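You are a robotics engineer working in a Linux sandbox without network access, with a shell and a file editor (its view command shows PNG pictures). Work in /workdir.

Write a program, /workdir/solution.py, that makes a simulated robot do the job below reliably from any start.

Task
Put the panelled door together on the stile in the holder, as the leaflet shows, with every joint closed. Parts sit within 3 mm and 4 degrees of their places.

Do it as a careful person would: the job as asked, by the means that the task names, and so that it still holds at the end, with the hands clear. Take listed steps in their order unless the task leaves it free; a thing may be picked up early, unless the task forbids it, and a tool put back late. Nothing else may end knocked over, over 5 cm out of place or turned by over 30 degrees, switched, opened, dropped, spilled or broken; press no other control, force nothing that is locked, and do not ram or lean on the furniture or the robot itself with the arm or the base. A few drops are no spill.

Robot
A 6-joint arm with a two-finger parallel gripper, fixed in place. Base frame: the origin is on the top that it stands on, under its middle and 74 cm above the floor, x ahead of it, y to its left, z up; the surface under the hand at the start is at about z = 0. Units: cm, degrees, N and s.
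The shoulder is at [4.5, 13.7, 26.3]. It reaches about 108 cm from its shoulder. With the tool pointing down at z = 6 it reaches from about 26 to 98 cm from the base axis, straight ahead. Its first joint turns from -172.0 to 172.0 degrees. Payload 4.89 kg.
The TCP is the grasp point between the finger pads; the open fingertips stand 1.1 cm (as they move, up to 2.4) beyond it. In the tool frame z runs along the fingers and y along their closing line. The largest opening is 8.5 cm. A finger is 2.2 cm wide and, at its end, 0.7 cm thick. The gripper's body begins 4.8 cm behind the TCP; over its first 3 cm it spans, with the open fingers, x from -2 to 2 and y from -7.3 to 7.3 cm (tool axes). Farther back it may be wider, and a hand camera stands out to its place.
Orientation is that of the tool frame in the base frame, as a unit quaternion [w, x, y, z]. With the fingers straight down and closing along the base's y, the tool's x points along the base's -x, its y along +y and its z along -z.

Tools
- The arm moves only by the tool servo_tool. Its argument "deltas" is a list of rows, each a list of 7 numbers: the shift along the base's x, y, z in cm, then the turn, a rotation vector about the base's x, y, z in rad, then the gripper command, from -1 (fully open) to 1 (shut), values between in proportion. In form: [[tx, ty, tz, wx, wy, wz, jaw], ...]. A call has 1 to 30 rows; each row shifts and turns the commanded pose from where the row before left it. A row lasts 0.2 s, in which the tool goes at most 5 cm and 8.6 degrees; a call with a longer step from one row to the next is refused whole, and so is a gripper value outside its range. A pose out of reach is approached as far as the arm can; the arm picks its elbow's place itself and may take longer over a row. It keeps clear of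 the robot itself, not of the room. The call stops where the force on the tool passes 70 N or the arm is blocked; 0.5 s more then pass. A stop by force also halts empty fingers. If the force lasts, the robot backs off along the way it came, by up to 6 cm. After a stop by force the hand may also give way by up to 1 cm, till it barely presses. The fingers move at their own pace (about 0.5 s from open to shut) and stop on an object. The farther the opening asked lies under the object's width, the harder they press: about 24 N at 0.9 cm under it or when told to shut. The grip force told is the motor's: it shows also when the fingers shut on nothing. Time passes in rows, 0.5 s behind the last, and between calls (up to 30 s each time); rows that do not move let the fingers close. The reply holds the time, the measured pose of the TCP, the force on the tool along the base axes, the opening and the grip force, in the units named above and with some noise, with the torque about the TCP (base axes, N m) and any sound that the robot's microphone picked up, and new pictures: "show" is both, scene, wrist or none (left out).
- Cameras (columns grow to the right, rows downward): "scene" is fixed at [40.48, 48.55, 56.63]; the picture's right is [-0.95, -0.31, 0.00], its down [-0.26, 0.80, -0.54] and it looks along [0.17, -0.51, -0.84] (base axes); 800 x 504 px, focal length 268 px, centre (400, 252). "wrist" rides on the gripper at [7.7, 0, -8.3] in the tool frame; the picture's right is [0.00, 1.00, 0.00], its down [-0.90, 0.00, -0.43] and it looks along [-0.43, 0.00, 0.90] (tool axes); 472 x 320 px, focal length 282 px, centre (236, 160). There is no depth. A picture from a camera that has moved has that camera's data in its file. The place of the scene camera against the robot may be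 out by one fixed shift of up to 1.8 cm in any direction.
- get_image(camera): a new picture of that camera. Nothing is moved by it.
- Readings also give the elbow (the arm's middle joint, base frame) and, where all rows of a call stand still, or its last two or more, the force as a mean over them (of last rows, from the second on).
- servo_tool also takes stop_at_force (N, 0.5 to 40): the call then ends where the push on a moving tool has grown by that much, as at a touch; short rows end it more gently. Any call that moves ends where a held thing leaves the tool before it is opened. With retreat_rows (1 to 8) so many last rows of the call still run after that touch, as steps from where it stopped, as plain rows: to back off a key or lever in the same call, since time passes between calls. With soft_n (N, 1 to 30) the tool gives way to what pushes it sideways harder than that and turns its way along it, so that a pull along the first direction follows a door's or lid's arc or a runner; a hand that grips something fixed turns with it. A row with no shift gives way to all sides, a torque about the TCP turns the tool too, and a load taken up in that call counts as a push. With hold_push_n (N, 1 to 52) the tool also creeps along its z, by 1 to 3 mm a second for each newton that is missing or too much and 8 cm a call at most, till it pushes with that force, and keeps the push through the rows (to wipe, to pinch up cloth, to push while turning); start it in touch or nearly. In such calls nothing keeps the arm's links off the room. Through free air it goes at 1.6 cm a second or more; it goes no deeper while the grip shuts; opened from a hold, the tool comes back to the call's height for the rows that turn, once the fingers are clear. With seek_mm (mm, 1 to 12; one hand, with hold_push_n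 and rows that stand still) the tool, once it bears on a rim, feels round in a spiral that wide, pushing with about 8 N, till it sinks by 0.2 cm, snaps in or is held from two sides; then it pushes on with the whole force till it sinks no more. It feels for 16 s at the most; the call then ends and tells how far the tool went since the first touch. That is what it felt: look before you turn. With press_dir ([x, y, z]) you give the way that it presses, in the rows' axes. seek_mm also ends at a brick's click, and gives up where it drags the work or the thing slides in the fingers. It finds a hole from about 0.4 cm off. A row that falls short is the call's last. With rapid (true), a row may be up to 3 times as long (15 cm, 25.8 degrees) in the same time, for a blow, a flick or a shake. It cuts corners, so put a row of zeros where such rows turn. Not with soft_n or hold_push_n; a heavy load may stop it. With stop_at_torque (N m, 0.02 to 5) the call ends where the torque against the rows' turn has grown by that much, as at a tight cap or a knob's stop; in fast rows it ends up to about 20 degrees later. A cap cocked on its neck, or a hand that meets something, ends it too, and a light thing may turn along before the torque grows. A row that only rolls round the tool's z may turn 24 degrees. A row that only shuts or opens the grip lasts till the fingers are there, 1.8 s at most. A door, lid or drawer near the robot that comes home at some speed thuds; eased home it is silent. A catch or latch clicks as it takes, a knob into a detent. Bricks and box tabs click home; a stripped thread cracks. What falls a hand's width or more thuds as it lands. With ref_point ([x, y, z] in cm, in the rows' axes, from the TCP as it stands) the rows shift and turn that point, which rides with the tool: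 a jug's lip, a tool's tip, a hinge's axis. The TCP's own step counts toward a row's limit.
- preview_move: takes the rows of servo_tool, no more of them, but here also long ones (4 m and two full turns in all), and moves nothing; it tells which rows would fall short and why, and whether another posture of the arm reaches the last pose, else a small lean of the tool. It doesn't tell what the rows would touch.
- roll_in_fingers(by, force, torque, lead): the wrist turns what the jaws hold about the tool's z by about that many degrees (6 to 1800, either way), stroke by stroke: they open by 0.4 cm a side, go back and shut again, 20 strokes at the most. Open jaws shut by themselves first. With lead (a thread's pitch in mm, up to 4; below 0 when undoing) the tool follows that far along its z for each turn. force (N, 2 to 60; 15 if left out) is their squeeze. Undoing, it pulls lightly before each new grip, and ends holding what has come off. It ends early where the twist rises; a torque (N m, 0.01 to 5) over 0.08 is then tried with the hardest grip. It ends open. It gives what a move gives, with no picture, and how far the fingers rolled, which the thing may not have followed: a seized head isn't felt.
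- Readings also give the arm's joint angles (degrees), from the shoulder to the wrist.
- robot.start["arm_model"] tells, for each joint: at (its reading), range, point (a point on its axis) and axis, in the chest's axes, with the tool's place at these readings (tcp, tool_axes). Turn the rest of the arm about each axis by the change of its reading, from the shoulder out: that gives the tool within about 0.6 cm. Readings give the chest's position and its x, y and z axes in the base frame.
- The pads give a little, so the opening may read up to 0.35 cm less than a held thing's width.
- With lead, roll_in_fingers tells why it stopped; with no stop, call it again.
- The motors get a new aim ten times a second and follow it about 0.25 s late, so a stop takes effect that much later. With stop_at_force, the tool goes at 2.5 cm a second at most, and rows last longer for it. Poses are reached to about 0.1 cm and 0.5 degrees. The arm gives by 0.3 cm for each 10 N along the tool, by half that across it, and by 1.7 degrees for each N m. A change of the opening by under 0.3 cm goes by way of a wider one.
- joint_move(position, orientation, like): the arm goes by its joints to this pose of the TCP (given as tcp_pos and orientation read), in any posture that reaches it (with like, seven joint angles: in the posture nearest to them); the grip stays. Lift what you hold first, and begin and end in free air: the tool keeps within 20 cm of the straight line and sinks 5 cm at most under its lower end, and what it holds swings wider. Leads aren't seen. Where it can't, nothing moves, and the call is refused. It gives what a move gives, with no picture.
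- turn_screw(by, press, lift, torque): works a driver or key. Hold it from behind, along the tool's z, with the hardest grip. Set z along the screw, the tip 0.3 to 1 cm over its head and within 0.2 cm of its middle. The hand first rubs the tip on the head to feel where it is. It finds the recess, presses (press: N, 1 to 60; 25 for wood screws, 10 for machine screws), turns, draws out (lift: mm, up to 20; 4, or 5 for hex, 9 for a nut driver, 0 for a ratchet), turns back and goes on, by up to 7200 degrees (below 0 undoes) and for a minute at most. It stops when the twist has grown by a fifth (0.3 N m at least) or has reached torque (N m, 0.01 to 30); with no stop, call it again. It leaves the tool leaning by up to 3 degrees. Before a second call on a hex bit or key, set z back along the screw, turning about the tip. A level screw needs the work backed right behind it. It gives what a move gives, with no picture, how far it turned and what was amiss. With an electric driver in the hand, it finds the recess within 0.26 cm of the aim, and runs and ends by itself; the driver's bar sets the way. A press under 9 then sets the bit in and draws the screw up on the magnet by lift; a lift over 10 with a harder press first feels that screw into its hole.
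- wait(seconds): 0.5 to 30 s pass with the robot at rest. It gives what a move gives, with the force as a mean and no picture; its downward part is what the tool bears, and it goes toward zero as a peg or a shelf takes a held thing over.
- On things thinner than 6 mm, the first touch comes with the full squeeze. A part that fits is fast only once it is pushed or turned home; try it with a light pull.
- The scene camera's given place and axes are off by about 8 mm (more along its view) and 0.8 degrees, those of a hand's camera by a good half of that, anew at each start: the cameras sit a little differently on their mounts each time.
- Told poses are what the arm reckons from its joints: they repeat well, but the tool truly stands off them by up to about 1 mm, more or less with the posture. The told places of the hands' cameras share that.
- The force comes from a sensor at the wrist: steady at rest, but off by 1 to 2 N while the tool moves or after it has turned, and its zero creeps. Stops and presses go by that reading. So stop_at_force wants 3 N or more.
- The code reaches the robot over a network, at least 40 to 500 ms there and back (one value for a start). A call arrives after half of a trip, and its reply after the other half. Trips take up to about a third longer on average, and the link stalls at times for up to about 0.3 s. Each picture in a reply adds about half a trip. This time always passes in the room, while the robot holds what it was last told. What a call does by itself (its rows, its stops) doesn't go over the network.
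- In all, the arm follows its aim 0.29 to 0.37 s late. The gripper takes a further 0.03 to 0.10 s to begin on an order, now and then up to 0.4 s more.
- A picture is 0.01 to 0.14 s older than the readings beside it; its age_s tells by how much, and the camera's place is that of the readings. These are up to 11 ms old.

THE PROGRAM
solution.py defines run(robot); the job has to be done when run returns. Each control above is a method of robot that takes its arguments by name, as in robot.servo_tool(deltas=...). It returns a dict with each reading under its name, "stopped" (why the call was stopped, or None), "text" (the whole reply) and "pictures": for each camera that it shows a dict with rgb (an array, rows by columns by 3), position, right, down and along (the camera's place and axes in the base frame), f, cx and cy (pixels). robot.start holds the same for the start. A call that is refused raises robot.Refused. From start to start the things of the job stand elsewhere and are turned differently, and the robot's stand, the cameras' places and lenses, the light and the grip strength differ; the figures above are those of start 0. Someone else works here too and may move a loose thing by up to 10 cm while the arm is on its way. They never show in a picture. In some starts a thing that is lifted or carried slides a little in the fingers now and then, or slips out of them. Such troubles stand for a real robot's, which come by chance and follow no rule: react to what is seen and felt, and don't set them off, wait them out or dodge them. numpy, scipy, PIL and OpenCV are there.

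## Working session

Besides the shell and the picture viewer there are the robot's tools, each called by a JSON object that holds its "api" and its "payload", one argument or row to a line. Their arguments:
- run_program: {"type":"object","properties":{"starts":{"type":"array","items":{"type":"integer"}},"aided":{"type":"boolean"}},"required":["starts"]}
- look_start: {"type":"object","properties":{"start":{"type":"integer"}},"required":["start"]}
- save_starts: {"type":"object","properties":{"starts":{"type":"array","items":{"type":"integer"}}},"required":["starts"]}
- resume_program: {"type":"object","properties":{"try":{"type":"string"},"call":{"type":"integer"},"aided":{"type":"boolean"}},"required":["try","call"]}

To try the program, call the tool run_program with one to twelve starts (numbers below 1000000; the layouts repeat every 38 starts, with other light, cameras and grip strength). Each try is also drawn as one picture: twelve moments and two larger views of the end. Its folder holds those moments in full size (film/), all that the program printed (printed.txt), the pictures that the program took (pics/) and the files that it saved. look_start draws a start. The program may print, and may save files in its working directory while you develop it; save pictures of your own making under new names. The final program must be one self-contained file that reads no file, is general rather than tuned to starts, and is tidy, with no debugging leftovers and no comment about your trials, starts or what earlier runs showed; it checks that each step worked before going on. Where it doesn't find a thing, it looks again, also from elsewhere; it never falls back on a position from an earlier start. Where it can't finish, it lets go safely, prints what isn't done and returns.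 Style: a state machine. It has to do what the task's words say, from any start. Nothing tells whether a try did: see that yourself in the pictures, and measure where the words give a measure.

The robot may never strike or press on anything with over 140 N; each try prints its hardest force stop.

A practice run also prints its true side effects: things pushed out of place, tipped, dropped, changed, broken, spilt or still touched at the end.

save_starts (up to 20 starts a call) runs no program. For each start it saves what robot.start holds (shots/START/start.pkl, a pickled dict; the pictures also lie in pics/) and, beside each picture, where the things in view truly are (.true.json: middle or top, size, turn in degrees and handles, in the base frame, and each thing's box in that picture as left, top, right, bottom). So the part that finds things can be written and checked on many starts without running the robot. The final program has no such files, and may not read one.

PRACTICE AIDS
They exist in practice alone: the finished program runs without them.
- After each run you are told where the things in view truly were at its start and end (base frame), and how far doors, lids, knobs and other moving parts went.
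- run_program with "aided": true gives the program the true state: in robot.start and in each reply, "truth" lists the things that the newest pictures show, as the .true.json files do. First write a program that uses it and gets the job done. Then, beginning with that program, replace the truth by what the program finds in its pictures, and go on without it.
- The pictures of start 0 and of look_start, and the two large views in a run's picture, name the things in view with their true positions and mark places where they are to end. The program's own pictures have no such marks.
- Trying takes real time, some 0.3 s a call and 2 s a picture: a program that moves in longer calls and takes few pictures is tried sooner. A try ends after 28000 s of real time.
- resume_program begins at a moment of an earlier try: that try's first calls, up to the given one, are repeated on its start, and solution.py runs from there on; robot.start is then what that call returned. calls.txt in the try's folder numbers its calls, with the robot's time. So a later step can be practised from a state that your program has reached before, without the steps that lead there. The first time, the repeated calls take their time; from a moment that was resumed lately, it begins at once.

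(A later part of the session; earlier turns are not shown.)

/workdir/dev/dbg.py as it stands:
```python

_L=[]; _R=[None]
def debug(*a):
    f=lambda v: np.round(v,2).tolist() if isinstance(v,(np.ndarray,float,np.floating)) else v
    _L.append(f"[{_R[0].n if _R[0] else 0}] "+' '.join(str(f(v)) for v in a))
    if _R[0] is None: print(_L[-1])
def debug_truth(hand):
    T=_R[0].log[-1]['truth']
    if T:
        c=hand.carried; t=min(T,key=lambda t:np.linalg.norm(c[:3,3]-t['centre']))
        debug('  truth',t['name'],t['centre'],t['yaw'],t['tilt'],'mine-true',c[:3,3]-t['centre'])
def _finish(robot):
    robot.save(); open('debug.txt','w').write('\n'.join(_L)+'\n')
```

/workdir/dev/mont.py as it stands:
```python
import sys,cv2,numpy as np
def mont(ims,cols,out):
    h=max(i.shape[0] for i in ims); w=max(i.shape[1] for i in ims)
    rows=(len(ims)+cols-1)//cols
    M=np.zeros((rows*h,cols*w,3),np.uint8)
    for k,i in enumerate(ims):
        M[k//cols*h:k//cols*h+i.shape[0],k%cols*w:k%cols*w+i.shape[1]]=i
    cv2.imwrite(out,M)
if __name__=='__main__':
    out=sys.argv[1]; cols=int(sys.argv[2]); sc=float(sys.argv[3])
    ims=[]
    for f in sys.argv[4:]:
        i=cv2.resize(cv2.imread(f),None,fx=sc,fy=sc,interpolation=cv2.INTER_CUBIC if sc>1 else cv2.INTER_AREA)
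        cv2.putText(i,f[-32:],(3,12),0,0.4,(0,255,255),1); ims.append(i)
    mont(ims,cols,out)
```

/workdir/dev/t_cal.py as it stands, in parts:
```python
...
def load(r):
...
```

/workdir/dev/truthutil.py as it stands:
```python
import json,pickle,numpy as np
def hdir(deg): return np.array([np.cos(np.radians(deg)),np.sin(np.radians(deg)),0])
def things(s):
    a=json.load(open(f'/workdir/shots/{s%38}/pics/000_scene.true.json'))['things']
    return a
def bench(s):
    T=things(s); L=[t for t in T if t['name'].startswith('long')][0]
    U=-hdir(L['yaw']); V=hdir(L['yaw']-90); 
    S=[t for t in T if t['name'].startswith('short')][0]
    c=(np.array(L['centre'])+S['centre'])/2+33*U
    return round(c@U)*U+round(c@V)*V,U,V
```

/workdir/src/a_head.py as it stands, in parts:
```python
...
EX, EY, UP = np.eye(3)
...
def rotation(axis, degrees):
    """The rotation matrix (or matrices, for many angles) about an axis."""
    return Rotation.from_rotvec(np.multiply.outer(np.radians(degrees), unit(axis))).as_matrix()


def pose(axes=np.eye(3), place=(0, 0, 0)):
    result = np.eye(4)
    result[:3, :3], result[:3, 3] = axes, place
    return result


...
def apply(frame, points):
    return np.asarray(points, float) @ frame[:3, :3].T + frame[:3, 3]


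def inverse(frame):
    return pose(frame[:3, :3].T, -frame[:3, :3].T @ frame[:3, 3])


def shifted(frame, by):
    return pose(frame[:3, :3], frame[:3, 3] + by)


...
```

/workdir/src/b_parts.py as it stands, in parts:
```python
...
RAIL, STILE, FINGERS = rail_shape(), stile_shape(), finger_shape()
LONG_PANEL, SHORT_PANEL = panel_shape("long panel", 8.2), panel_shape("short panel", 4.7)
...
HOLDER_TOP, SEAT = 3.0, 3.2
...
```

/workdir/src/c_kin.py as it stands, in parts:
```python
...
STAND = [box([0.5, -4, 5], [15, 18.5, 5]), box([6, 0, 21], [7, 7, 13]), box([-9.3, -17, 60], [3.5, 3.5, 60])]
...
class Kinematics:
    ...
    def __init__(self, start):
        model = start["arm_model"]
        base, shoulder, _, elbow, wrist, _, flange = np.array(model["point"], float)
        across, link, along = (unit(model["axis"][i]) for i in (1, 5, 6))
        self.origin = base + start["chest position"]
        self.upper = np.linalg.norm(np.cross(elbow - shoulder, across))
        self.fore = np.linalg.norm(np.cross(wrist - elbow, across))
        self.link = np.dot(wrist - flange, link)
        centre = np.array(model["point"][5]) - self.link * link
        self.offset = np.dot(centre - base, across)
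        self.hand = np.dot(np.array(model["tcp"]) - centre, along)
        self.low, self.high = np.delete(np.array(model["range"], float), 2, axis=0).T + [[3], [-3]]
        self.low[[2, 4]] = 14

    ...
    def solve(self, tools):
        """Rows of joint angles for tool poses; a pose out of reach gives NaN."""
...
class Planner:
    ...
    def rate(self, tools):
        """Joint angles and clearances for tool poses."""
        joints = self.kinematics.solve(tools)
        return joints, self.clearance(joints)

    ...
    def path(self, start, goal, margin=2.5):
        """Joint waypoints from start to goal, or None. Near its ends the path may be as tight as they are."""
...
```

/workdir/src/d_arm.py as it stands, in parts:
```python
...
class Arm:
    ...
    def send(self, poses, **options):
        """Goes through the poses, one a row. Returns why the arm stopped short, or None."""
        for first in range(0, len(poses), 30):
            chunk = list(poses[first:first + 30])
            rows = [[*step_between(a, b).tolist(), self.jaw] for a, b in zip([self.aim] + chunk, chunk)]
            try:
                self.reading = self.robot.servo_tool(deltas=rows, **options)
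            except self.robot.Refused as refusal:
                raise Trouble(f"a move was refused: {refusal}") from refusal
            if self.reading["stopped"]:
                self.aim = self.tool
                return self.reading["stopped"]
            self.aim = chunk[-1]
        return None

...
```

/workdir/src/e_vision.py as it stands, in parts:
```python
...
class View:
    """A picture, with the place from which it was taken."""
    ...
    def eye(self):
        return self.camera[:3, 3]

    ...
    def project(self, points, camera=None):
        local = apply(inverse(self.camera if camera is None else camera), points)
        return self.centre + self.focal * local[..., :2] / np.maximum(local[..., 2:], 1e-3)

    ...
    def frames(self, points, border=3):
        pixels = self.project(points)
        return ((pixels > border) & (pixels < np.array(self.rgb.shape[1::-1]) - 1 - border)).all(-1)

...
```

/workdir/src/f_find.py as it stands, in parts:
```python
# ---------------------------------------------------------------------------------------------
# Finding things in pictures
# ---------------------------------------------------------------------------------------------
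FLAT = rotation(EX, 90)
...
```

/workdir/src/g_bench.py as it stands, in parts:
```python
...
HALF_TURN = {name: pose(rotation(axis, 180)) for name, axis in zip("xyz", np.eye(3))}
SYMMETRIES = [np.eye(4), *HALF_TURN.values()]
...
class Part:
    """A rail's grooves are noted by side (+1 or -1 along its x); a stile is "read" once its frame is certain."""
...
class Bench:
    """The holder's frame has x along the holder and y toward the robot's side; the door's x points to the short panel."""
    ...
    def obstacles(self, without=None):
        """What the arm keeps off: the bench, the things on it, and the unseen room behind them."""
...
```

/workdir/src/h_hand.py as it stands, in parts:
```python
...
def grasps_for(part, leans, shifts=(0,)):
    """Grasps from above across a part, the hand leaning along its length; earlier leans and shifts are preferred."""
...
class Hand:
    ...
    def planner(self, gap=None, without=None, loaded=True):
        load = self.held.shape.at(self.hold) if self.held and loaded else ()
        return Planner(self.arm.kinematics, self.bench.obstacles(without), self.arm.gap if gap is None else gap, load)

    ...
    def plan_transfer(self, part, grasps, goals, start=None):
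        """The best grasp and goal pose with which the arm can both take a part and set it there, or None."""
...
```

```bash
cd /workdir && cut -c1-400 runs/010_start0/trace.txt | sed 's/servo_tool //; s/the force on the tool changed by as much as was asked//'
```

```text
1 t=2.0 rows=4 {} p=[58.4, 19.18, 35.95] F=[0.2, -0.1, -0.1] M=[0.01, 0.03, 0.0] g=0.0/19.6 ['mean force: [0.36, -0.05, -0.18]']
2 t=4.4 rows=6 {} p=[49.94, 39.97, 30.0] F=[0.9, -0.3, -0.1] M=[0.06, 0.12, -0.02] g=0.0/19.4 []
3 t=7.2 rows=9 {} p=[50.0, 40.01, 3.54] F=[0.5, 0.1, 1.0] M=[-0.03, 0.08, 0.0] g=0.0/18.8 []
4 t=8.7 rows=3 {} p=[49.99, 40.0, 3.54] F=[0.2, 0.5, 1.0] M=[-0.08, 0.04, 0.01] g=0.0/18.7 ['mean force: [0.15, 0.57, 1.04]']
5 t=12.4 rows=17 {'stop_at_force': 5} p=[50.03, 40.01, 2.37] F=[0.3, -0.2, -0.8] M=[0.02, 0.04, -0.01] g=0.0/19.8 ["stopped in row 14: ; the commanded pose now lies on the row's line, as far along as the tool got"]
6 t=14.0 rows=3 {} p=[50.03, 40.01, 2.37] F=[0.0, -0.3, -1.1] M=[0.03, 0.01, -0.01] g=0.0/19.4 ['mean force: [0.17, -0.35, -0.96]']
7 t=15.6 rows=3 {} p=[50.03, 40.01, 2.37] F=[-1.4, -1.1, 4.0] M=[0.01, 0.04, 0.01] g=0.0/19.1 []
8 t=17.1 rows=3 {} p=[50.03, 40.01, 2.37] F=[-1.4, -1.2, 4.1] M=[0.03, 0.03, -0.01] g=0.0/19.7 ['mean force: [-1.43, -1.12, 3.96]']
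9 t=18.5 rows=2 {} p=[50.03, 40.01, 2.36] F=[-2.8, -2.0, 9.4] M=[-0.01, 0.08, 0.0] g=0.0/19.1 []
10 t=20.1 rows=3 {} p=[50.03, 40.01, 2.36] F=[-2.9, -2.2, 9.2] M=[0.01, 0.05, -0.01] g=0.0/19.4 ['mean force: [-2.84, -2.04, 9.33]']
11 t=21.3 rows=1 {'stop_at_force': 5} p=[50.03, 40.01, 2.36] F=[-2.7, -1.8, 10.2] M=[-0.04, 0.09, 0.01] g=0.0/20.0 []
12 t=22.9 rows=3 {} p=[50.03, 40.01, 2.36] F=[-2.6, -1.7, 10.2] M=[-0.04, 0.09, -0.01] g=0.0/19.3 ['mean force: [-2.67, -1.8, 10.14]']
13 t=24.6 rows=21 {'stop_at_force': 5} p=[50.03, 40.01, 2.37] F=[-0.1, 0.2, 0.8] M=[-0.05, -0.01, 0.0] g=0.0/18.9 ["stopped in row 5: ; the commanded pose now lies on the row's line, as far along as the tool got"]
14 t=26.2 rows=3 {} p=[50.03, 40.01, 2.37] F=[0.1, 0.2, 0.3] M=[-0.04, 0.02, 0.0] g=0.0/19.1 ['mean force: [0.01, 0.16, 0.39]']
15 t=28.0 rows=4 {} p=[49.98, 40.0, 3.33] F=[-0.9, 0.2, -1.1] M=[-0.02, -0.12, -0.01] g=0.0/19.2 []
16 t=29.6 rows=3 {} p=[49.99, 40.0, 3.33] F=[-0.9, 0.0, -1.3] M=[0.0, -0.12, -0.01] g=0.0/19.1 ['mean force: [-0.75, 0.1, -1.24]']
17 t=34.1 rows=26 {'stop_at_force': 25} p=[50.03, 40.03, 2.35] F=[0.7, 0.1, 2.2] M=[-0.04, 0.1, 0.01] g=0.0/19.1 ["stopped in row 18: ; the commanded pose now lies on the row's line, as far along as the tool got"]
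18 t=35.6 rows=3 {} p=[50.03, 40.03, 2.35] F=[0.7, 0.2, 1.1] M=[-0.05, 0.11, 0.02] g=0.0/19.7 ['mean force: [0.67, 0.1, 1.35]']
19 t=36.8 rows=1 {} p=[50.01, 40.02, 2.56] F=[0.0, 0.8, 0.9] M=[-0.12, 0.0, 0.02] g=0.0/19.5 []
20 t=38.4 rows=3 {} p=[50.04, 40.04, 2.64] F=[0.1, 0.2, 0.8] M=[-0.04, 0.01, 0.01] g=0.0/19.3 ['mean force: [-0.16, 0.36, 0.71]']
21 t=41.4 rows=10 {'hold_push_n': 15, 'press_dir': [0, 0, -1]} p=[50.02, 40.05, 2.36] F=[-3.7, -3.4, 16.7] M=[0.03, 0.19, -0.01] g=0.0/19.5 ['mean force: [-3.06, -3.0, 14.01]']
22 t=43.0 rows=3 {} p=[50.02, 40.05, 2.36] F=[-3.7, -3.6, 16.4] M=[0.06, 0.19, 0.0] g=0.0/19.5 ['mean force: [-3.68, -3.53, 16.41]']
23 t=44.4 rows=2 {} p=[50.02, 40.05, 2.36] F=[-3.5, -3.6, 16.4] M=[0.06, 0.21, 0.0] g=0.0/19.5 []
24 t=46.0 rows=3 {} p=[50.02, 40.05, 2.36] F=[-3.7, -3.6, 16.5] M=[0.05, 0.18, 0.0] g=0.0/19.7 ['mean force: [-3.58, -3.69, 16.38]']
25 t=48.9 rows=10 {'soft_n': 2} p=[50.0, 39.97, 2.37] F=[-0.9, 0.1, 0.2] M=[0.0, -0.11, 0.0] g=0.0/19.1 ['mean force: [-0.85, 0.63, 2.54]']
26 t=50.5 rows=3 {} p=[50.0, 39.97, 2.37] F=[-0.9, 0.1, 0.2] M=[0.0, -0.14, 0.0] g=0.0/19.1 ['mean force: [-0.78, 0.01, 0.28]']
27 t=52.3 rows=4 {} p=[49.98, 39.97, 3.31] F=[-0.2, 1.5, -1.1] M=[-0.21, -0.01, -0.01] g=0.0/19.5 []
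28 t=53.9 rows=3 {} p=[49.99, 39.97, 3.31] F=[-0.3, 1.3, -1.0] M=[-0.19, -0.04, 0.0] g=0.0/20.1 ['mean force: [-0.39, 1.4, -1.01]']
29 t=55.7 rows=4 {} p=[49.96, 39.96, 13.35] F=[-0.3, 0.8, -0.6] M=[-0.12, -0.04, -0.01] g=0.0/19.1 []
```

```bash
cd /workdir && cat > dev/t_plan.py <<'E'
import sys,os,pickle,glob,json,time
sys.path.insert(0,'dev')
exec(''.join(open(f).read() for f in sorted(glob.glob('src/[a-y]_*.py')))+open('dev/dbg.py').read())
import truthutil as tu
def allthings(s):
    T=tu.things(s); W=json.load(open(f'/workdir/shots/{s%38}/pics/000_wrist.true.json'))['things']
    for w in W:
        if not any(np.allclose(w['centre'],t['centre'],atol=.3) for t in T): T.append(w)
    return T
class R:
    def __init__(s,n): s.start=pickle.load(open(f'shots/{n}/start.pkl','rb'))
def setup(s):
    c,U,V=tu.bench(s); b=Bench(); b.holder=pose(np.c_[U,V,UP],c); b.surveyed=True
    b.rack=b.holder@pose(place=[-33,0,0]); D=shifted(b.holder@HALF_TURN['z'],SEAT*UP)
    for t in allthings(s):
        Z=rotation(UP,t['yaw']); n=t['name']
        if n=='leaflet': b.leaflet=pose(Z,[*t['centre'][:2],0])
        elif 'rail' in n: b.loose.append(Part(RAIL,pose(Z@FLAT,t['centre']),{1:True,-1:'twin' in n}))
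        elif 'panel' in n: b.loose.append(Part(LONG_PANEL if 'long' in n else SHORT_PANEL,pose(Z,t['centre'])))
        elif t['centre'][2]>3: b.fitted['first stile']=Part(STILE,D)
        else:
            P=pose(Z@(FLAT if t['tilt']>45 else np.eye(3)),t['centre'])
            if t['tilt']>45 and P[:3,2]@V<0: P=P@HALF_TURN['x']
            b.loose.append(Part(STILE,P))
    return b,Hand(R(s),b),D
if __name__=='__main__':
  for s in range(38):
    try: b,hand,D=setup(s)
    except Exception as e: print(s,'setup',e); continue
    out=[]
    def show(p):
        if p is None: return '--'
        z=(p[1]@p[0].pose)[:3,2]@b.holder[:3,:3]
        return f"{p[0].cost:.0f}{'F' if z[1]<0 else 'B'}"
    for st in [p for p in b.loose if p.shape is STILE and not p.lies_flat]:
        out.append('S:'+'/'.join(show(hand.plan_transfer(st,grasps_for(st,(0,10,-10),(0,2,-2)),[D@h])) for h in (np.eye(4),HALF_TURN['z'])))
        b.loose.remove(st); b.fitted['first stile']=Part(STILE,D)
    G=lambda r:grasps_for(r,(45,37,53,30,22,15),(0,-2))
    rails=sorted([p for p in b.loose if p.shape is RAIL],key=lambda r:-r.grooves[-1])
    out.append('M:'+show(hand.plan_transfer(rails[0],G(rails[0]),[D@pose(place=[3.5,0,8])@h for h in SYMMETRIES])))
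    b.loose.remove(rails[0]); b.fitted['m']=Part(RAIL,D@pose(place=[3.5,0,8]))
    for x in (-15.5,15.5):
        out.append(f'{x}:'+' '.join('/'.join(show(hand.plan_transfer(r,G(r),[D@pose(place=[x,0,8])@h for h in H])) for H in (SYMMETRIES[:2],SYMMETRIES[2:])) for r in rails[1:]))
    for r,x in zip(rails[1:],(-15.5,15.5)): b.loose.remove(r); b.fitted[x]=Part(RAIL,D@pose(place=[x,0,8]))
    for sh,x in ((LONG_PANEL,-6),(SHORT_PANEL,9.5)):
        p=[p for p in b.loose if p.shape is sh][0]
        out.append('P:'+show(hand.plan_transfer(p,grasps_for(p,(0,),(-1.5 if x<0 else 0,)),[D@pose(place=[x,0,7.95])@h for h in (np.eye(4),HALF_TURN['z'])])))
        b.loose.remove(p); b.fitted[sh.name]=Part(sh,D@pose(place=[x,0,7.95]))
    for st in [p for p in b.loose if p.shape is STILE]:
        out.append('T:'+show(hand.plan_transfer(st,grasps_for(st,(0,10,-10,20,-20,30,-30,45,-45),(0,2,-2)),[D@pose(place=[0,0,17.5])@HALF_TURN['x']])))
    print(s,apply(inverse(b.holder),hand.arm.kinematics.origin)[:2].round(),' '.join(out))
E
time python3 dev/t_plan.py
```

```text
0 [-38.  21.] M:0F -15.5:0B/0F 0F/0B 15.5:0B/0B 0B/0B P:-- P:-- T:--
1 [-33.  26.] S:0B/0B M:0F -15.5:0F/0F 0B/0F 15.5:--/-- --/-- P:0B P:-- T:--
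2 [-41.  30.] M:0F -15.5:0F/0F 1F/-- 15.5:0B/0B --/-- P:0B P:0B T:--
3 [-41.  30.] S:--/-- M:0F -15.5:3F/0F 4B/0F 15.5:0B/-- 0B/-- P:0B P:0B T:--
4 [-38.  21.] M:0F -15.5:--/0F --/0F 15.5:--/-- --/-- P:-- P:-- T:--
5 [-38.  21.] M:0F -15.5:0B/0F 0B/0F 15.5:0B/-- 0B/-- P:-- P:-- T:--
6 [-37.  24.] M:0F -15.5:--/0F --/0F 15.5:--/-- --/-- P:-- P:-- T:--
7 [-42.  24.] S:0B/0B M:0B -15.5:0B/0F 0B/0F 15.5:0B/0B 0B/-- P:0B P:-- T:--
8 [-38.  21.] S:--/-- M:0F -15.5:5F/0F --/0F 15.5:--/-- --/-- P:-- P:-- T:--
9 [-43.  26.] S:--/-- M:0F -15.5:--/0F --/0F 15.5:--/0F --/0F P:-- P:-- T:--
10 [-41.  30.] M:0F -15.5:--/0F --/0F 15.5:--/-- --/-- P:-- P:0B T:--
11 [-47.  19.] S:--/-- M:0F -15.5:--/0F --/0F 15.5:--/0F --/0F P:-- P:-- T:--
12 [-38.  21.] S:--/-- M:0F -15.5:--/0F --/0F 15.5:--/-- --/-- P:-- P:-- T:--
13 [-37.  24.] M:0F -15.5:--/0F --/0F 15.5:--/-- --/-- P:-- P:-- T:--
14 [-41.  30.] S:--/-- M:0F -15.5:--/0F --/0F 15.5:--/-- --/-- P:-- P:0B T:--
15 [-37.  24.] S:--/-- M:0F -15.5:--/0F --/0F 15.5:--/-- --/-- P:-- P:-- T:--
16 [-41.  30.] M:0F -15.5:5F/0F --/4F 15.5:--/-- --/-- P:-- P:0B T:--
17 [-47.  24.] M:0F -15.5:--/0F --/0F 15.5:--/0F --/0F P:-- P:-- T:--
18 [-33.  26.] S:--/-- M:0F -15.5:--/0F --/0F 15.5:--/-- --/-- P:-- P:-- T:--
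19 [-47.  24.] M:0F -15.5:--/0F --/0F 15.5:--/0F --/0F P:-- P:-- T:--
20 [-37.  24.] S:--/-- M:0F -15.5:--/0F --/0F 15.5:--/-- --/-- P:-- P:-- T:--
21 [-37.  24.] M:0F -15.5:0B/0F 0B/0B 15.5:2B/-- 2B/-- P:0B P:-- T:--
22 [-41.  30.] S:--/-- M:0F -15.5:--/0F --/0F 15.5:--/-- --/-- P:-- P:0B T:--
23 [-41.  30.] M:0F -15.5:1F/0F 4B/0F 15.5:0B/-- 0B/-- P:0B P:0B T:--
24 [-47.  24.] S:--/-- M:0F -15.5:--/0F --/0F 15.5:--/0F --/0F P:-- P:-- T:--
25 [-38.  21.] S:0B/0B M:0F -15.5:0B/0F 0B/0F 15.5:0B/-- 0B/-- P:-- P:-- T:--
26 [-38.  21.] M:0F -15.5:3F/0F 1F/0F 15.5:0B/-- 0B/-- P:-- P:-- T:--
27 [-47.  24.] M:0F -15.5:--/0F --/5F 15.5:--/0F --/-- P:-- P:-- T:--
28 [-47.  19.] S:--/-- M:0F -15.5:--/0F --/0F 15.5:--/0F --/0F P:-- P:-- T:--
29 [-42.  24.] S:0B/0B M:0F -15.5:0B/0F 0B/0B 15.5:0B/0B 0B/0B P:0B P:-- T:--
30 [-41.  30.] S:--/-- M:0F -15.5:--/0F --/0F 15.5:--/-- --/-- P:-- P:0B T:--
31 [-47.  24.] M:0F -15.5:--/0F --/0F 15.5:--/0F --/0F P:-- P:-- T:--
32 [-41.  30.] M:0F -15.5:--/0F --/3F 15.5:--/-- --/-- P:-- P:0B T:--
33 [-33.  26.] M:0F -15.5:2B/0F 2B/0F 15.5:--/-- --/-- P:0B P:-- T:--
34 [-41.  30.] S:0B/0B M:0F -15.5:0B/0F 0B/0F 15.5:0B/0B 0B/-- P:0B P:0B T:--
35 [-32.  24.] M:0F -15.5:--/0F --/0F 15.5:--/-- --/-- P:-- P:-- T:--
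36 [19. 26.] M:0B -15.5:--/-- --/0B 15.5:1F/1B 0F/0B P:0B P:0B T:--
37 [-47.  19.] M:0F -15.5:--/0F --/0F 15.5:--/0F --/0F P:-- P:-- T:--
real	0m10.918s
user	0m10.814s
sys	0m0.126s
```

```bash
cd /workdir && python3 - <<'E'
import re
s=open('dev/t_plan.py').read()
s=s.replace("    return b,Hand(R(s),b),D","    if b.leaflet is None: b.leaflet=b.holder@pose(rotation(UP,180),[24,-25,0])\n    return b,Hand(R(s),b),D")
open('dev/t_plan.py','w').write(s)
E
cat > dev/t_why.py <<'E'
import sys; sys.path.insert(0,'dev')
src=open('dev/t_plan.py').read().split("if __name__")[0].replace("+open('dev/dbg.py').read())",".replace('result[valid] = np.min(gaps, axis=0)','result[valid] = np.min(gaps, axis=0); self.gaps=np.array(gaps)')+open('dev/dbg.py').read())")
exec(src)
def why(pl,T):
    q,c=pl.rate(T)
    if np.isnan(q[0,0]):
        k=pl.kinematics; lo,hi=k.low.copy(),k.high.copy(); k.low[:]=-180; k.high[:]=180; q=k.solve(T); k.low[:]=lo; k.high[:]=hi
        return f'IK {q[0].round()}'
    i=pl.gaps[:,0].argmin(); n=len(pl.obstacles)
    return f"{c[0]:.1f} {('obs%d %s'%(i,pl.obstacles[i].half) if i<n else ['stand0','stand1','post','post-arm','upper','fore','centre'][i-n])} {q[0].round()}"
if __name__=='__main__':
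  for s in (0,1,4,9):
    b,hand,D=setup(s); print('start',s,hand.arm.kinematics.low,hand.arm.kinematics.high)
    r=[p for p in b.loose if p.shape is RAIL][0]
    for lean in (45,30,60,70):
      g=grasps_for(r,(lean,))[0]; pl=hand.planner(5,without=r)
      for h in SYMMETRIES:
        T=D@pose(place=[15.5,0,8])@h@g.pose
        if T[2,2]<0: print(' rail',lean,(T[:3,2]@b.holder[:3,:3]).round(1),why(pl,T))
    for p in [p for p in b.loose if 'panel' in p.shape.name]:
        pl=hand.planner(2.4,without=p)
        for g in grasps_for(p,(0,)): print(' ',p.shape.name,why(pl,p.pose@g.pose))
    b.fitted['l']=Part(LONG_PANEL,D@pose(place=[-6,0,7.95]));b.fitted['m']=Part(RAIL,D@pose(place=[3.5,0,8]))
    for st in [p for p in b.loose if p.shape is STILE and p.lies_flat]:
        pl=hand.planner(5,without=st)
        for g in grasps_for(st,(0,)): print('  top',why(pl,st.pose@g.pose),'|',why(pl,D@pose(place=[0,0,17.5])@HALF_TURN['x']@g.pose))
E
python3 dev/t_why.py
```

```text
start 0 [-167.  -92.   14.  -63.   14. -172.] [167. 109. 161. 270. 167. 172.]
 rail 45 [-0.  -0.7 -0.7] IK [   3.   41.  167. -118.  122.   38.]
 rail 45 [-0.   0.7 -0.7] 2.7 obs7 [8.2 0.2 6.7] [ -33.   16.  126.   98.   81. -171.]
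 rail 30 [-0.  -0.9 -0.5] -3.3 stand1 [ 13.  64. 161. 267. 137.  39.]
 rail 30 [ 0.   0.9 -0.5] IK [ -34.   26.  118.   85.   80. -174.]
 rail 60 [-0.  -0.5 -0.9] IK [  -8.   10.  166. -159.  107.   33.]
 rail 60 [-0.   0.5 -0.9] 3.0 obs7 [8.2 0.2 6.7] [ -31.    7.  134.  111.   83. -168.]
 rail 70 [-0.  -0.3 -0.9] IK [-15.  -3. 162. 176. 100.  29.]
 rail 70 [-0.   0.3 -0.9] 3.3 obs7 [8.2 0.2 6.7] [ -29.    1.  140.  121.   85. -165.]
  long panel -1.6 stand1 [ -66.  -19.  158.  139.   90. -111.]
  long panel -1.6 stand1 [-66. -19. 158. 139.  90.  69.]
  short panel IK [ -81.  -63.  166.  103.   90. -126.]
  short panel IK [-81. -63. 166. 103.  90.  54.]
  top 0.4 obs0 [300. 300.  50.] [ 16.  24. 143. 168.  90. -13.] | -5.8 fore [ 32.  56. 123. 270. 167. -90.]
  top 0.4 obs0 [300. 300.  50.] [ 16.  24. 143. 168.  90. 167.] | -5.8 fore [ 32.  56. 123. 270. 167.  90.]
start 1 [-167.  -92.   14.  -63.   14. -172.] [167. 109. 161. 270. 167. 172.]
 rail 45 [-0.  -0.7 -0.7] IK [-23.  68. 172. -78. 105.  16.]
 rail 45 [-0.   0.7 -0.7] IK [ -40.   19.  122.   96.   87. -177.]
 rail 30 [-0.  -0.9 -0.5] IK [-15.  86. 164. -54. 116.  16.]
 rail 30 [ 0.   0.9 -0.5] IK [ -41.   29.  113.   82.   86. -178.]
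 rail 60 [-0.  -0.5 -0.9] IK [ -30.   14.  170. -147.   98.   13.]
 rail 60 [-0.   0.5 -0.9] IK [ -39.    9.  131.  110.   87. -175.]
 rail 70 [-0.  -0.3 -0.9] IK [-33.  -4. 164. 180.  94.  11.]
 rail 70 [-0.   0.3 -0.9] IK [ -39.    3.  137.  120.   88. -174.]
  long panel 3.2 stand1 [ -72.   -9.  152.  143.   90. -117.]
  long panel 3.2 stand1 [-72.  -9. 152. 143.  90.  63.]
  short panel IK [ -85.  -35.  163.  128.   90. -130.]
  short panel IK [-85. -35. 163. 128.  90.  50.]
  top 0.4 obs0 [300. 300.  50.] [-14.  21. 160. 181.  90. -73.] | IK [ 21.  57. 131. -82. 156. -90.]
  top 0.4 obs0 [300. 300.  50.] [-14.  21. 160. 181.  90. 107.] | IK [ 21.  57. 131. -82. 156.  90.]
start 4 [-167.  -92.   14.  -63.   14. -172.] [167. 109. 161. 270. 167. 172.]
 rail 45 [-0.  -0.7 -0.7] IK [   3.   41.  167. -118.  122.   38.]
 rail 45 [-0.   0.7 -0.7] 2.7 obs7 [8.2 0.2 6.7] [ -33.   16.  126.   98.   81. -171.]
 rail 30 [-0.  -0.9 -0.5] -3.3 stand1 [ 13.  64. 161. 267. 137.  39.]
 rail 30 [ 0.   0.9 -0.5] IK [ -34.   26.  118.   85.   80. -174.]
 rail 60 [-0.  -0.5 -0.9] IK [  -8.   10.  166. -159.  107.   33.]
 rail 60 [-0.   0.5 -0.9] 3.0 obs7 [8.2 0.2 6.7] [ -31.    7.  134.  111.   83. -168.]
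 rail 70 [-0.  -0.3 -0.9] IK [-15.  -3. 162. 176. 100.  29.]
 rail 70 [-0.   0.3 -0.9] 3.3 obs7 [8.2 0.2 6.7] [ -29.    1.  140.  121.   85. -165.]
  long panel -1.6 stand1 [ -66.  -19.  158.  139.   90. -111.]
  long panel -1.6 stand1 [-66. -19. 158. 139.  90.  69.]
  short panel IK [ -81.  -63.  166.  103.   90. -126.]
  short panel IK [-81. -63. 166. 103.  90.  54.]
  top 0.4 obs0 [300. 300.  50.] [ 11.  23. 148. 171.  90. -16.] | -5.8 fore [ 32.  56. 123. 270. 167. -90.]
  top 0.4 obs0 [300. 300.  50.] [ 11.  23. 148. 171.  90. 164.] | -5.8 fore [ 32.  56. 123. 270. 167.  90.]
start 9 [-167.  -92.   14.  -63.   14. -172.] [167. 109. 161. 270. 167. 172.]
 rail 45 [-0.  -0.7 -0.7] 2.5 upper [  2.  32. 157. 223. 121.  37.]
 rail 45 [-0.   0.7 -0.7] 2.7 obs7 [8.2 0.2 6.7] [ -28.   24.  114.   94.   78. -168.]
 rail 30 [-0.  -0.9 -0.5] 2.1 stand0 [  9.  52. 153. 251. 135.  35.]
 rail 30 [ 0.   0.9 -0.5] IK [ -30.   33.  106.   80.   77. -172.]
 rail 60 [-0.  -0.5 -0.9] 3.6 upper [ -6.  14. 155. 193. 108.  35.]
 rail 60 [-0.   0.5 -0.9] 2.9 obs7 [8.2 0.2 6.7] [ -26.   15.  123.  110.   81. -164.]
 rail 70 [-0.  -0.3 -0.9] 5.4 stand1 [-11.   6. 152. 175. 101.  32.]
 rail 70 [-0.   0.3 -0.9] 3.3 obs7 [8.2 0.2 6.7] [ -25.   10.  129.  121.   83. -161.]
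  long panel 3.1 stand1 [-52.  -6. 150. 144.  90. -97.]
  long panel 3.1 stand1 [-52.  -6. 150. 144.  90.  83.]
  short panel -3.5 stand1 [ -55.  -26.  161.  134.   90. -100.]
  short panel -3.5 stand1 [-55. -26. 161. 134.  90.  80.]
  top 0.4 obs0 [300. 300.  50.] [  3.  24. 146. 169.  90. -61.] | -5.7 fore [ 27.  57. 116. 263. 162. -90.]
  top 0.4 obs0 [300. 300.  50.] [  3.  24. 146. 169.  90. 119.] | -5.5 fore [ 27.  57. 116. 263. 162.  90.]
```

```bash
cd /workdir && cat > dev/t_why2.py <<'E'
exec(open('dev/t_why.py').read().split("\nif __name__")[0])
print(R(0).start['arm_model']['range'])
for s in (0,1,9,36):
    b,hand,D=setup(s); print('start',s)
    b.fitted['l']=Part(LONG_PANEL,D@pose(place=[-6,0,7.95]));b.fitted['m']=Part(RAIL,D@pose(place=[3.5,0,8]))
    b.loose=[p for p in b.loose if p.shape is STILE and p.lies_flat]
    for st in b.loose:
        pl=hand.planner(5,without=st)
        for lean in (30,45,55,-30):
          for g in grasps_for(st,(lean,)):
            T=D@pose(place=[0,0,17.5])@HALF_TURN['x']@g.pose
            print('  top',lean,(T[:3,2]@b.holder[:3,:3]).round(1),why(pl,st.pose@g.pose).split('[')[0],'|',why(pl,T))
E
python3 dev/t_why2.py
```

```text
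[[-170.0, 170.0], [-95.0, 112.0], [0.0, 0.0], [2.0, 164.0], [-66.0, 273.0], [-170.0, 170.0], [-175.0, 175.0]]
start 0
  top 30 [-0.5 -0.9 -0. ] 0.5 obs0  | -0.4 obs3 [8.2 0.2 6.7] [ 32.  35. 107.  51. 163.  90.]
  top 30 [ 0.5 -0.9 -0. ] -0.3 stand1  | IK [ 17.  62. 143. -65. 122.  90.]
  top 45 [-0.7 -0.7 -0. ] 0.5 obs0  | -0.4 obs3 [8.2 0.2 6.7] [ 29.  40.  97.  46. 151.  90.]
  top 45 [ 0.7 -0.7 -0. ] IK  | -2.6 upper [ -3.  70. 150. -50.  87.  90.]
  top 55 [-0.8 -0.6 -0. ] 0.2 obs3  | -0.4 obs3 [8.2 0.2 6.7] [ 27.  43.  91.  43. 143.  90.]
  top 55 [ 0.8 -0.6 -0. ] -7.9 stand0  | -5.1 stand0 [-22.  76. 153. -41.  58.  90.]
  top -30 [ 0.5 -0.9 -0. ] -0.3 stand1  | IK [ 17.  62. 143. -65. 122. -90.]
  top -30 [-0.5 -0.9 -0. ] 0.5 obs0  | -0.4 obs3 [8.2 0.2 6.7] [ 32.  35. 107.  51. 163. -90.]
start 1
  top 30 [-0.5 -0.9 -0. ] 0.5 obs0  | IK [ 24.  30. 115.  56. 171.  90.]
  top 30 [ 0.5 -0.9 -0. ] IK  | -2.2 upper [ -5.  70. 149. -51. 100.  90.]
  top 45 [-0.7 -0.7 -0. ] 0.5 obs0  | -0.4 obs2 [8.2 0.2 6.7] [ 22.  35. 105.  51. 158.  90.]
  top 45 [ 0.7 -0.7 -0. ] IK  | -5.9 stand1 [-36.  82. 155. -33.  54.  90.]
  top 55 [-0.8 -0.6 -0. ] 0.5 obs0  | -0.4 obs2 [8.2 0.2 6.7] [ 20.  39.  99.  47. 150.  90.]
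  top 55 [ 0.8 -0.6 -0. ] IK  | -6.7 stand1 [-54.  85. 155. -30.  26.  90.]
  top -30 [ 0.5 -0.9 -0. ] IK  | -2.7 fore [ -5.  70. 149. -51. 100. -90.]
  top -30 [-0.5 -0.9 -0. ] 0.5 obs0  | IK [ 24.  30. 115.  56. 171. -90.]
start 9
  top 30 [-0.5 -0.9 -0. ] 0.5 obs0  | IK [ 28.  39.  97.  47. 167.  90.]
  top 30 [ 0.5 -0.9 -0. ] 0.3 stand1  | IK [ 13.  58. 135. -77. 118.  90.]
  top 45 [-0.7 -0.7 -0. ] 0.5 obs0  | -0.4 obs2 [8.2 0.2 6.7] [ 26.  45.  86.  41. 154.  90.]
  top 45 [ 0.7 -0.7 -0. ] IK  | IK [ -2.  61. 142. -67.  88.  90.]
  top 55 [-0.8 -0.6 -0. ] 0.5 obs0  | -0.4 obs2 [8.2 0.2 6.7] [ 24.  49.  79.  37. 146.  90.]
  top 55 [ 0.8 -0.6 -0. ] IK  | IK [-14.  63. 144. -63.  66.  90.]
  top -30 [ 0.5 -0.9 -0. ] 0.3 stand1  | IK [ 13.  58. 135. -77. 118. -90.]
  top -30 [-0.5 -0.9 -0. ] 0.5 obs0  | IK [ 28.  39.  97.  47. 167. -90.]
start 36
  top 30 [-0.5 -0.9 -0. ] IK  | IK [-108.  -40.  176.   46.   33.   90.]
  top 30 [ 0.5 -0.9 -0. ] 0.5 obs0  | -0.4 obs3 [8.2 0.2 6.7] [-65.  18. 139.  67.  50. -90.]
  top 45 [-0.7 -0.7 -0. ] IK  | IK [-51. 113. 159.   1.  39. -90.]
  top 45 [ 0.7 -0.7 -0. ] 0.4 obs1  | -0.4 obs3 [8.2 0.2 6.7] [-55.  23. 129.  62.  55. -90.]
  top 55 [-0.8 -0.6 -0. ] IK  | IK [-34. 113. 159.   1.  66. -90.]
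  top 55 [ 0.8 -0.6 -0. ] -0.1 obs1  | -0.4 obs3 [8.2 0.2 6.7] [-49.  26. 123.  59.  59. -90.]
  top -30 [ 0.5 -0.9 -0. ] IK  | -0.4 obs3 [8.2 0.2 6.7] [-65.  18. 139.  67.  50.  90.]
  top -30 [-0.5 -0.9 -0. ] IK  | IK [-108.  -40.  176.   46.   33.  -90.]
```

```bash
cd /workdir && sed -i 's/+ \[\[3\], \[-3\]\]/+ [[2], [-2]]/' src/c_kin.py && python3 - <<'E'
s=open('dev/t_plan.py').read()
s=s.replace("(45,37,53,30,22,15),(0,-2)","(45,37,53,30,60,22,-30,15,-22,-15),(0,-2)")
s=s.replace("grasps_for(p,(0,),(-1.5 if x<0 else 0,))","grasps_for(p,(0,15,-15,30,-30,40,-40),(0,2))")
s=s.replace("grasps_for(st,(0,10,-10,20,-20,30,-30,45,-45),(0,2,-2)),[D@pose(place=[0,0,17.5])","grasps_for(st,(0,15,-15,30,-30,38,45,52,58),(0,2,-2,5,-5)),[D@pose(place=[0,0,18.2])")
s=s.replace("""return f"{p[0].cost:.0f}{'F' if z[1]<0 else 'B'}\"""","""return f"{np.degrees(np.arcsin(-z[2]) if abs(z[2])>.01 else np.arcsin(-z[0])):.0f}{'F' if z[1]<0 else 'B'}{'^' if (p[1]@p[0].pose)[2,0]>.01 else ''}\"""")
open('dev/t_plan.py','w').write(s)
E
python3 dev/t_plan.py
```

```text
0 [-38.  21.] M:45F -15.5:45B/45F 45F/45B 15.5:45B/45B 45B/45B P:60F^ P:-- T:30F
1 [-33.  26.] S:90B/90B M:45F -15.5:45F/45F 45B/45F 15.5:30B^/30B^ 30B^/30B^ P:90B P:-- T:45F
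2 [-41.  30.] M:45F -15.5:45F/45F 37F/-- 15.5:45B/45B 15B^/37B P:90B P:90B T:45F
3 [-41.  30.] S:--/-- M:45F -15.5:30F/45F 53B/45F 15.5:45B/60F 45B/60F P:90B P:90B T:45F
4 [-38.  21.] M:45F -15.5:45B/45F 45B/45F 15.5:45B/30B^ 45B/30B^ P:60F^ P:-- T:30F
5 [-38.  21.] M:45F -15.5:45B/45F 45B/45F 15.5:45B/30B^ 45B/30B^ P:60F^ P:-- T:30F
6 [-37.  24.] M:45F -15.5:45B/45B 45B/45F 15.5:53B/30B^ 53B/15B^ P:90B P:-- T:45F
7 [-42.  24.] S:90B/90B M:45B -15.5:45B/45F 45B/45F 15.5:45B/45B 45B/30B^ P:90B P:60B^ T:30F
8 [-38.  21.] S:90B/90B M:45F -15.5:45F/45F 45F/45B 15.5:45B/45B 45B/45B P:60F^ P:-- T:30F
9 [-43.  26.] S:90B/90B M:45B -15.5:45B/45F 45B/45F 15.5:45F/45F 45B/45F P:90B P:60B^ T:45F
10 [-41.  30.] M:45F -15.5:45B/45F 45B/45F 15.5:45B/45B 45B/60F P:90B P:90B T:45F
11 [-47.  19.] S:80B/80F M:45B -15.5:45B/45F 45B/45F 15.5:45B/45F 45B/45F P:90B P:-- T:30F
12 [-38.  21.] S:90B/90B M:45F -15.5:45B/45F 45B/45F 15.5:45B/30B^ 45B/45B P:60F^ P:-- T:30F
13 [-37.  24.] M:45F -15.5:45B/45F 45B/45B 15.5:53B/30B^ 30B^/30B^ P:90B P:-- T:45F
14 [-41.  30.] S:90B/90B M:45F -15.5:45B/45F 45B/45F 15.5:45B/45B 45B/60F P:90B P:90B T:45F
15 [-37.  24.] S:90B/90B M:45F -15.5:45B/45F 45B/45F 15.5:53B/30B^ 30B^/30B^ P:90B P:-- T:45F
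16 [-41.  30.] M:45F -15.5:45F/45B 45F/45B 15.5:45B/45B 30B^/45B P:90B P:90B T:45F
17 [-47.  24.] M:45B -15.5:45B/45F 45B/45F 15.5:45B/45F 45B/45F P:90B P:75B^ T:30F
18 [-33.  26.] S:--/-- M:45F -15.5:45B/45F 45B/45F 15.5:30B^/30B^ 30B^/30B^ P:90B P:-- T:45F
19 [-47.  24.] M:45B -15.5:45B/45F 45B/45F 15.5:45B/45F 45B/45F P:90B P:75B^ T:30F
20 [-37.  24.] S:90B/90B M:45F -15.5:45B/45F 45B/45F 15.5:30B^/30B^ 30B^/30B^ P:90B P:-- T:45F
21 [-37.  24.] M:45F -15.5:45B/45F 45B/45B 15.5:53B/30B^ 30B^/30B^ P:90B P:-- T:45F
22 [-41.  30.] S:90B/90B M:45F -15.5:45B/45F 45B/45B 15.5:45B/60F 45B/45B P:90B P:90B T:45F
23 [-41.  30.] M:45F -15.5:37F/45F 53B/45F 15.5:45B/37B 45B/60F P:90B P:90B T:45F
24 [-47.  24.] S:90B/90B M:45B -15.5:45B/45F 45B/45F 15.5:45B/45F 45B/45F P:90B P:75B^ T:30F
25 [-38.  21.] S:90B/90B M:45F -15.5:45B/45F 45B/45F 15.5:45B/30B^ 45B/15B^ P:60F^ P:-- T:30F
26 [-38.  21.] M:45F -15.5:30F/45F 37F/45F 15.5:45B/30B^ 45B/30B^ P:60F^ P:-- T:30F
27 [-47.  24.] M:45B -15.5:45B/45F 37F/15F 15.5:45F/45F 37F/37B P:90B P:75B^ T:30F
28 [-47.  19.] S:90B/90B M:45B -15.5:45B/45F 45B/45F 15.5:45B/45F 45B/45F P:90B P:-- T:30F
29 [-42.  24.] S:90B/90B M:45F -15.5:45B/45F 45B/45B 15.5:45B/45B 45B/45B P:90B P:60B^ T:30F
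30 [-41.  30.] S:90B/90B M:45F -15.5:45B/45F 45B/45B 15.5:45B/30B^ 45B/45B P:90B P:90B T:45F
31 [-47.  24.] M:45B -15.5:45B/45F 45B/45F 15.5:45B/45F 45B/45F P:90B P:75B^ T:30F
32 [-41.  30.] M:45F -15.5:45B/45F 45F/45B 15.5:45B/45B 30B^/45B P:90B P:90B T:45F
33 [-33.  26.] M:45F -15.5:45B/45F 45B/45F 15.5:30B^/30B^ 30B^/30B^ P:90B P:-- T:45F
34 [-41.  30.] S:90B/90B M:45F -15.5:45B/45F 45B/45F 15.5:45B/45B 45B/60F P:90B P:90B T:45F
35 [-32.  24.] M:45F -15.5:45B/45F 45B/45F 15.5:30B^/30B^ 30B^/30B^ P:90B P:-- T:45F
36 [19. 26.] M:45B -15.5:--/-- --/45B 15.5:37F/37B 45F/45B P:90B P:90B T:-30F
37 [-47.  19.] M:45B -15.5:45B/45F 45B/45F 15.5:45B/45F 45B/45F P:90B P:-- T:30F
```

```bash
cd /workdir && cat > dev/t_why2.py <<'E'
exec(open('dev/t_why.py').read().split("\nif __name__")[0])
for s in (0,1,11):
    b,hand,D=setup(s); print('start',s)
    b.fitted['l']=Part(LONG_PANEL,D@pose(place=[-6,0,7.95]))
    for x in (3.5,15.5,-15.5): b.fitted[x]=Part(RAIL,D@pose(place=[x,0,8]))
    b.loose=[p for p in b.loose if p.shape is SHORT_PANEL]; p=b.loose[0]
    pl=hand.planner(2.4,without=p)
    for lean in (0,20,30,45,55,-30):
      for g in grasps_for(p,(lean,)):
        T=D@pose(place=[9.5,0,7.95])@g.pose
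        print('  ',lean,((p.pose@g.pose)[:3,2]@b.holder[:3,:3]).round(1),why(pl,p.pose@g.pose),'|',why(pl,shifted(p.pose@g.pose,8*UP))[:12],'|',why(pl,T)[:28])
E
python3 dev/t_why2.py; python3 dev/mont.py view/a.png 2 1.3 runs/009_start0/film/04_30s.png runs/009_start0/film/11_99s.png; python3 -c "
import cv2;print(cv2.imread('runs/009_start0/film/04_30s.png').shape)"
```

```text
start 0
   0 [ 0.  0. -1.] IK [ -81.  -63.  166.  103.   90. -126.] | -1.1 upper [ | 2.3 obs8 [1.2  0.33 8.  ] [-
   0 [ 0.  0. -1.] IK [-81. -63. 166. 103.  90.  54.] | -1.1 upper [ | 2.3 obs6 [1.2  0.33 8.  ] [-
   20 [-0.3  0.  -0.9] IK [-45. -32. 165. 133. 110. -90.] | 3.0 stand1 [ | 1.1 obs6 [1.2  0.33 8.  ] [ 
   20 [ 0.3 -0.  -0.9] IK [-112.  -64.  163.   80.   82.   22.] | -5.7 upper [ | 0.5 stand1 [-30. -13. 154. 1
   30 [-0.5  0.  -0.9] -4.6 stand1 [-32. -19. 162. 136. 119. -75.] | 2.8 stand1 [ | 0.2 obs6 [1.2  0.33 8.  ] [ 
   30 [ 0.5 -0.  -0.9] IK [-119.  -51.  162.   82.   82.   14.] | -5.9 upper [ | -3.3 stand1 [-39. -15. 159. 
   45 [-0.7 -0.  -0.7] 1.1 stand1 [-19.  -3. 156. 129. 129. -55.] | 4.5 stand1 [ | -1.0 obs6 [1.2  0.33 8.  ] [
   45 [ 0.7  0.  -0.7] -6.6 upper [-124.  -27.  161.   90.   82.    8.] | -5.3 upper [ | IK [-54. -17. 164. 138.  46.
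   55 [-0.8 -0.  -0.6] 0.7 obs8 [1.2  0.33 8.  ] [-13.   6. 152. 120. 134. -43.] | 3.7 fore [-1 | -1.8 obs3 [8.2 0.2 6.7] [  8
   55 [ 0.8  0.  -0.6] -6.2 upper [-126.  -10.  159.   94.   82.    5.] | -4.5 upper [ | IK [-63. -14. 166. 128.  39.
   -30 [ 0.5 -0.  -0.9] IK [-119.  -51.  162.   82.   82. -166.] | -5.9 upper [ | -3.3 stand1 [-39. -15. 159. 
   -30 [-0.5  0.  -0.9] -4.6 stand1 [-32. -19. 162. 136. 119. 105.] | 2.8 stand1 [ | -1.7 obs3 [8.2 0.2 6.7] [  1
start 1
   0 [ 0.  0. -1.] IK [ -85.  -35.  163.  128.   90. -130.] | 4.4 stand1 [ | 2.3 obs7 [1.2  0.33 8.  ] [-
   0 [ 0.  0. -1.] IK [-85. -35. 163. 128.  90.  50.] | 3.6 upper [- | 2.3 obs5 [1.2  0.33 8.  ] [-
   20 [-0.3  0.  -0.9] IK [ -59.  -21.  164.  148.  109. -105.] | 2.3 stand1 [ | 1.1 obs5 [1.2  0.33 8.  ] [-
   20 [ 0.3 -0.  -0.9] -1.4 stand1 [-103.  -30.  159.  111.   80.   30.] | 2.3 upper [- | 1.1 obs7 [1.2  0.33 8.  ] [-
   30 [-0.5  0.  -0.9] IK [-47. -11. 162. 152. 120. -93.] | 1.2 stand1 [ | 0.2 obs5 [1.2  0.33 8.  ] [ 
   30 [ 0.5 -0.  -0.9] -0.1 stand1 [-109.  -22.  156.  106.   77.   23.] | 1.6 post [-1 | -0.8 stand1 [-52. -14. 155. 
   45 [-0.7 -0.  -0.7] -1.4 stand1 [-34.   2. 159. 150. 134. -75.] | 1.3 stand1 [ | -1.0 obs5 [1.2  0.33 8.  ] [
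   45 [ 0.7  0.  -0.7] -1.8 post [-114.   -8.  152.  101.   75.   15.] | -1.8 post [- | -1.4 stand1 [-64. -13. 158. 
   55 [-0.8 -0.  -0.6] 0.7 obs7 [1.2  0.33 8.  ] [-28.   9. 155. 142. 141. -61.] | 2.9 stand1 [ | -1.8 obs2 [8.2 0.2 6.7] [ -0
   55 [ 0.8  0.  -0.6] -3.9 post [-116.    2.  148.   97.   75.   11.] | -3.9 post [- | -1.6 obs7 [1.2  0.33 8.  ] [
   -30 [ 0.5 -0.  -0.9] -0.1 stand1 [-109.  -22.  156.  106.   77. -157.] | 1.6 post [-1 | -0.8 stand1 [-52. -14. 155. 
   -30 [-0.5  0.  -0.9] IK [-47. -11. 162. 152. 120.  87.] | 1.2 stand1 [ | -1.7 obs2 [8.2 0.2 6.7] [ -8
start 11
   0 [ 0.  0. -1.] IK [  2. -41. 164. 123.  90. -88.] | 2.3 upper [  | 2.3 obs7 [1.2  0.33 8.  ] [ 
   0 [ 0.  0. -1.] IK [  2. -41. 164. 123.  90.  92.] | 2.3 upper [  | 2.3 obs5 [1.2  0.33 8.  ] [ 
   20 [-0.3 -0.  -0.9] -0.5 stand1 [ 28. -17. 156. 130. 108. -61.] | -3.5 post-ar | 1.1 obs5 [1.2  0.33 8.  ] [ 
   20 [ 0.3  0.  -0.9] IK [-40. -76. 164.  74.  75.  48.] | -6.3 upper [ | 1.1 obs7 [1.2  0.33 8.  ] [ 
   30 [-0.5 -0.  -0.9] 2.3 stand1 [ 35.  -8. 151. 125. 114. -51.] | -2.4 post-ar | 0.2 obs5 [1.2  0.33 8.  ] [ 
   30 [ 0.5  0.  -0.9] IK [-62. -81. 163.  54.  77.  24.] | -6.5 upper [ | 0.2 obs7 [1.2  0.33 8.  ] [ 
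   45 [-0.7 -0.  -0.7] 2.3 obs6 [2. 1. 6.] [ 43.   4. 143. 113. 121. -37.] | 4.9 post-arm | -1.0 obs5 [1.2  0.33 8.  ] [
   45 [ 0.7  0.  -0.7] IK [-79. -67. 166.  55.  82.   8.] | -8.3 upper [ | -1.0 obs7 [1.2  0.33 8.  ] [
   55 [-0.8 -0.  -0.6] 0.7 obs7 [1.2  0.33 8.  ] [ 47.  12. 138. 104. 124. -28.] | 4.5 obs7 [1. | -1.8 obs2 [8.2 0.2 6.7] [ 59
   55 [ 0.8  0.  -0.6] IK [-82. -42. 168.  71.  84.   5.] | -8.5 upper [ | IK [   9.   22.  164. -161. 
   -30 [ 0.5  0.  -0.9] IK [ -62.  -81.  163.   54.   77. -156.] | -6.5 upper [ | 0.2 obs7 [1.2  0.33 8.  ] [ 
   -30 [-0.5 -0.  -0.9] 1.2 obs6 [2. 1. 6.] [ 35.  -8. 151. 125. 114. 129.] | -2.4 post-ar | -1.7 obs2 [8.2 0.2 6.7] [ 55
(400, 640, 3)
```

```bash
cd /workdir && cat > dev/t_stand.py <<'E'
exec(open('dev/t_plan.py').read().split("\nif __name__")[0])
from mont import mont
sc=[]
for s in range(38):
    v=View(R(s).start['pictures']['scene'])
    P=np.array([[4.5,0,26],[4.5,0,5],[-9,-17,10],[-9,-17,30],[15,14,0],[-14,14,0]])
    sc.append((v.frames(P).sum(),s))
ims=[]
for _,s in sorted(sc)[::-1][:4]:
    v=View(R(s).start['pictures']['scene']); im=np.ascontiguousarray(v.rgb[...,::-1]).astype(np.uint8)
    for B in STAND:
        C=np.array(list(itertools.product(*[(-h,h) for h in B.half]))); 
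        for i in range(8):
            for j in (1,2,4):
                if not i&j:
                    pts=apply(B.pose,np.linspace(C[i],C[i|j],40)); ok=v.frames(pts)
                    for p in v.project(pts)[ok]: cv2.circle(im,tuple(p.round().astype(int).tolist()),1,(0,255,255),-1)
    cv2.putText(im,str(s),(5,20),0,.7,(0,0,255),2); ims.append(im)
mont(ims,2,'view/a.png')
E
python3 dev/t_stand.py
```

```text
(no output)
```

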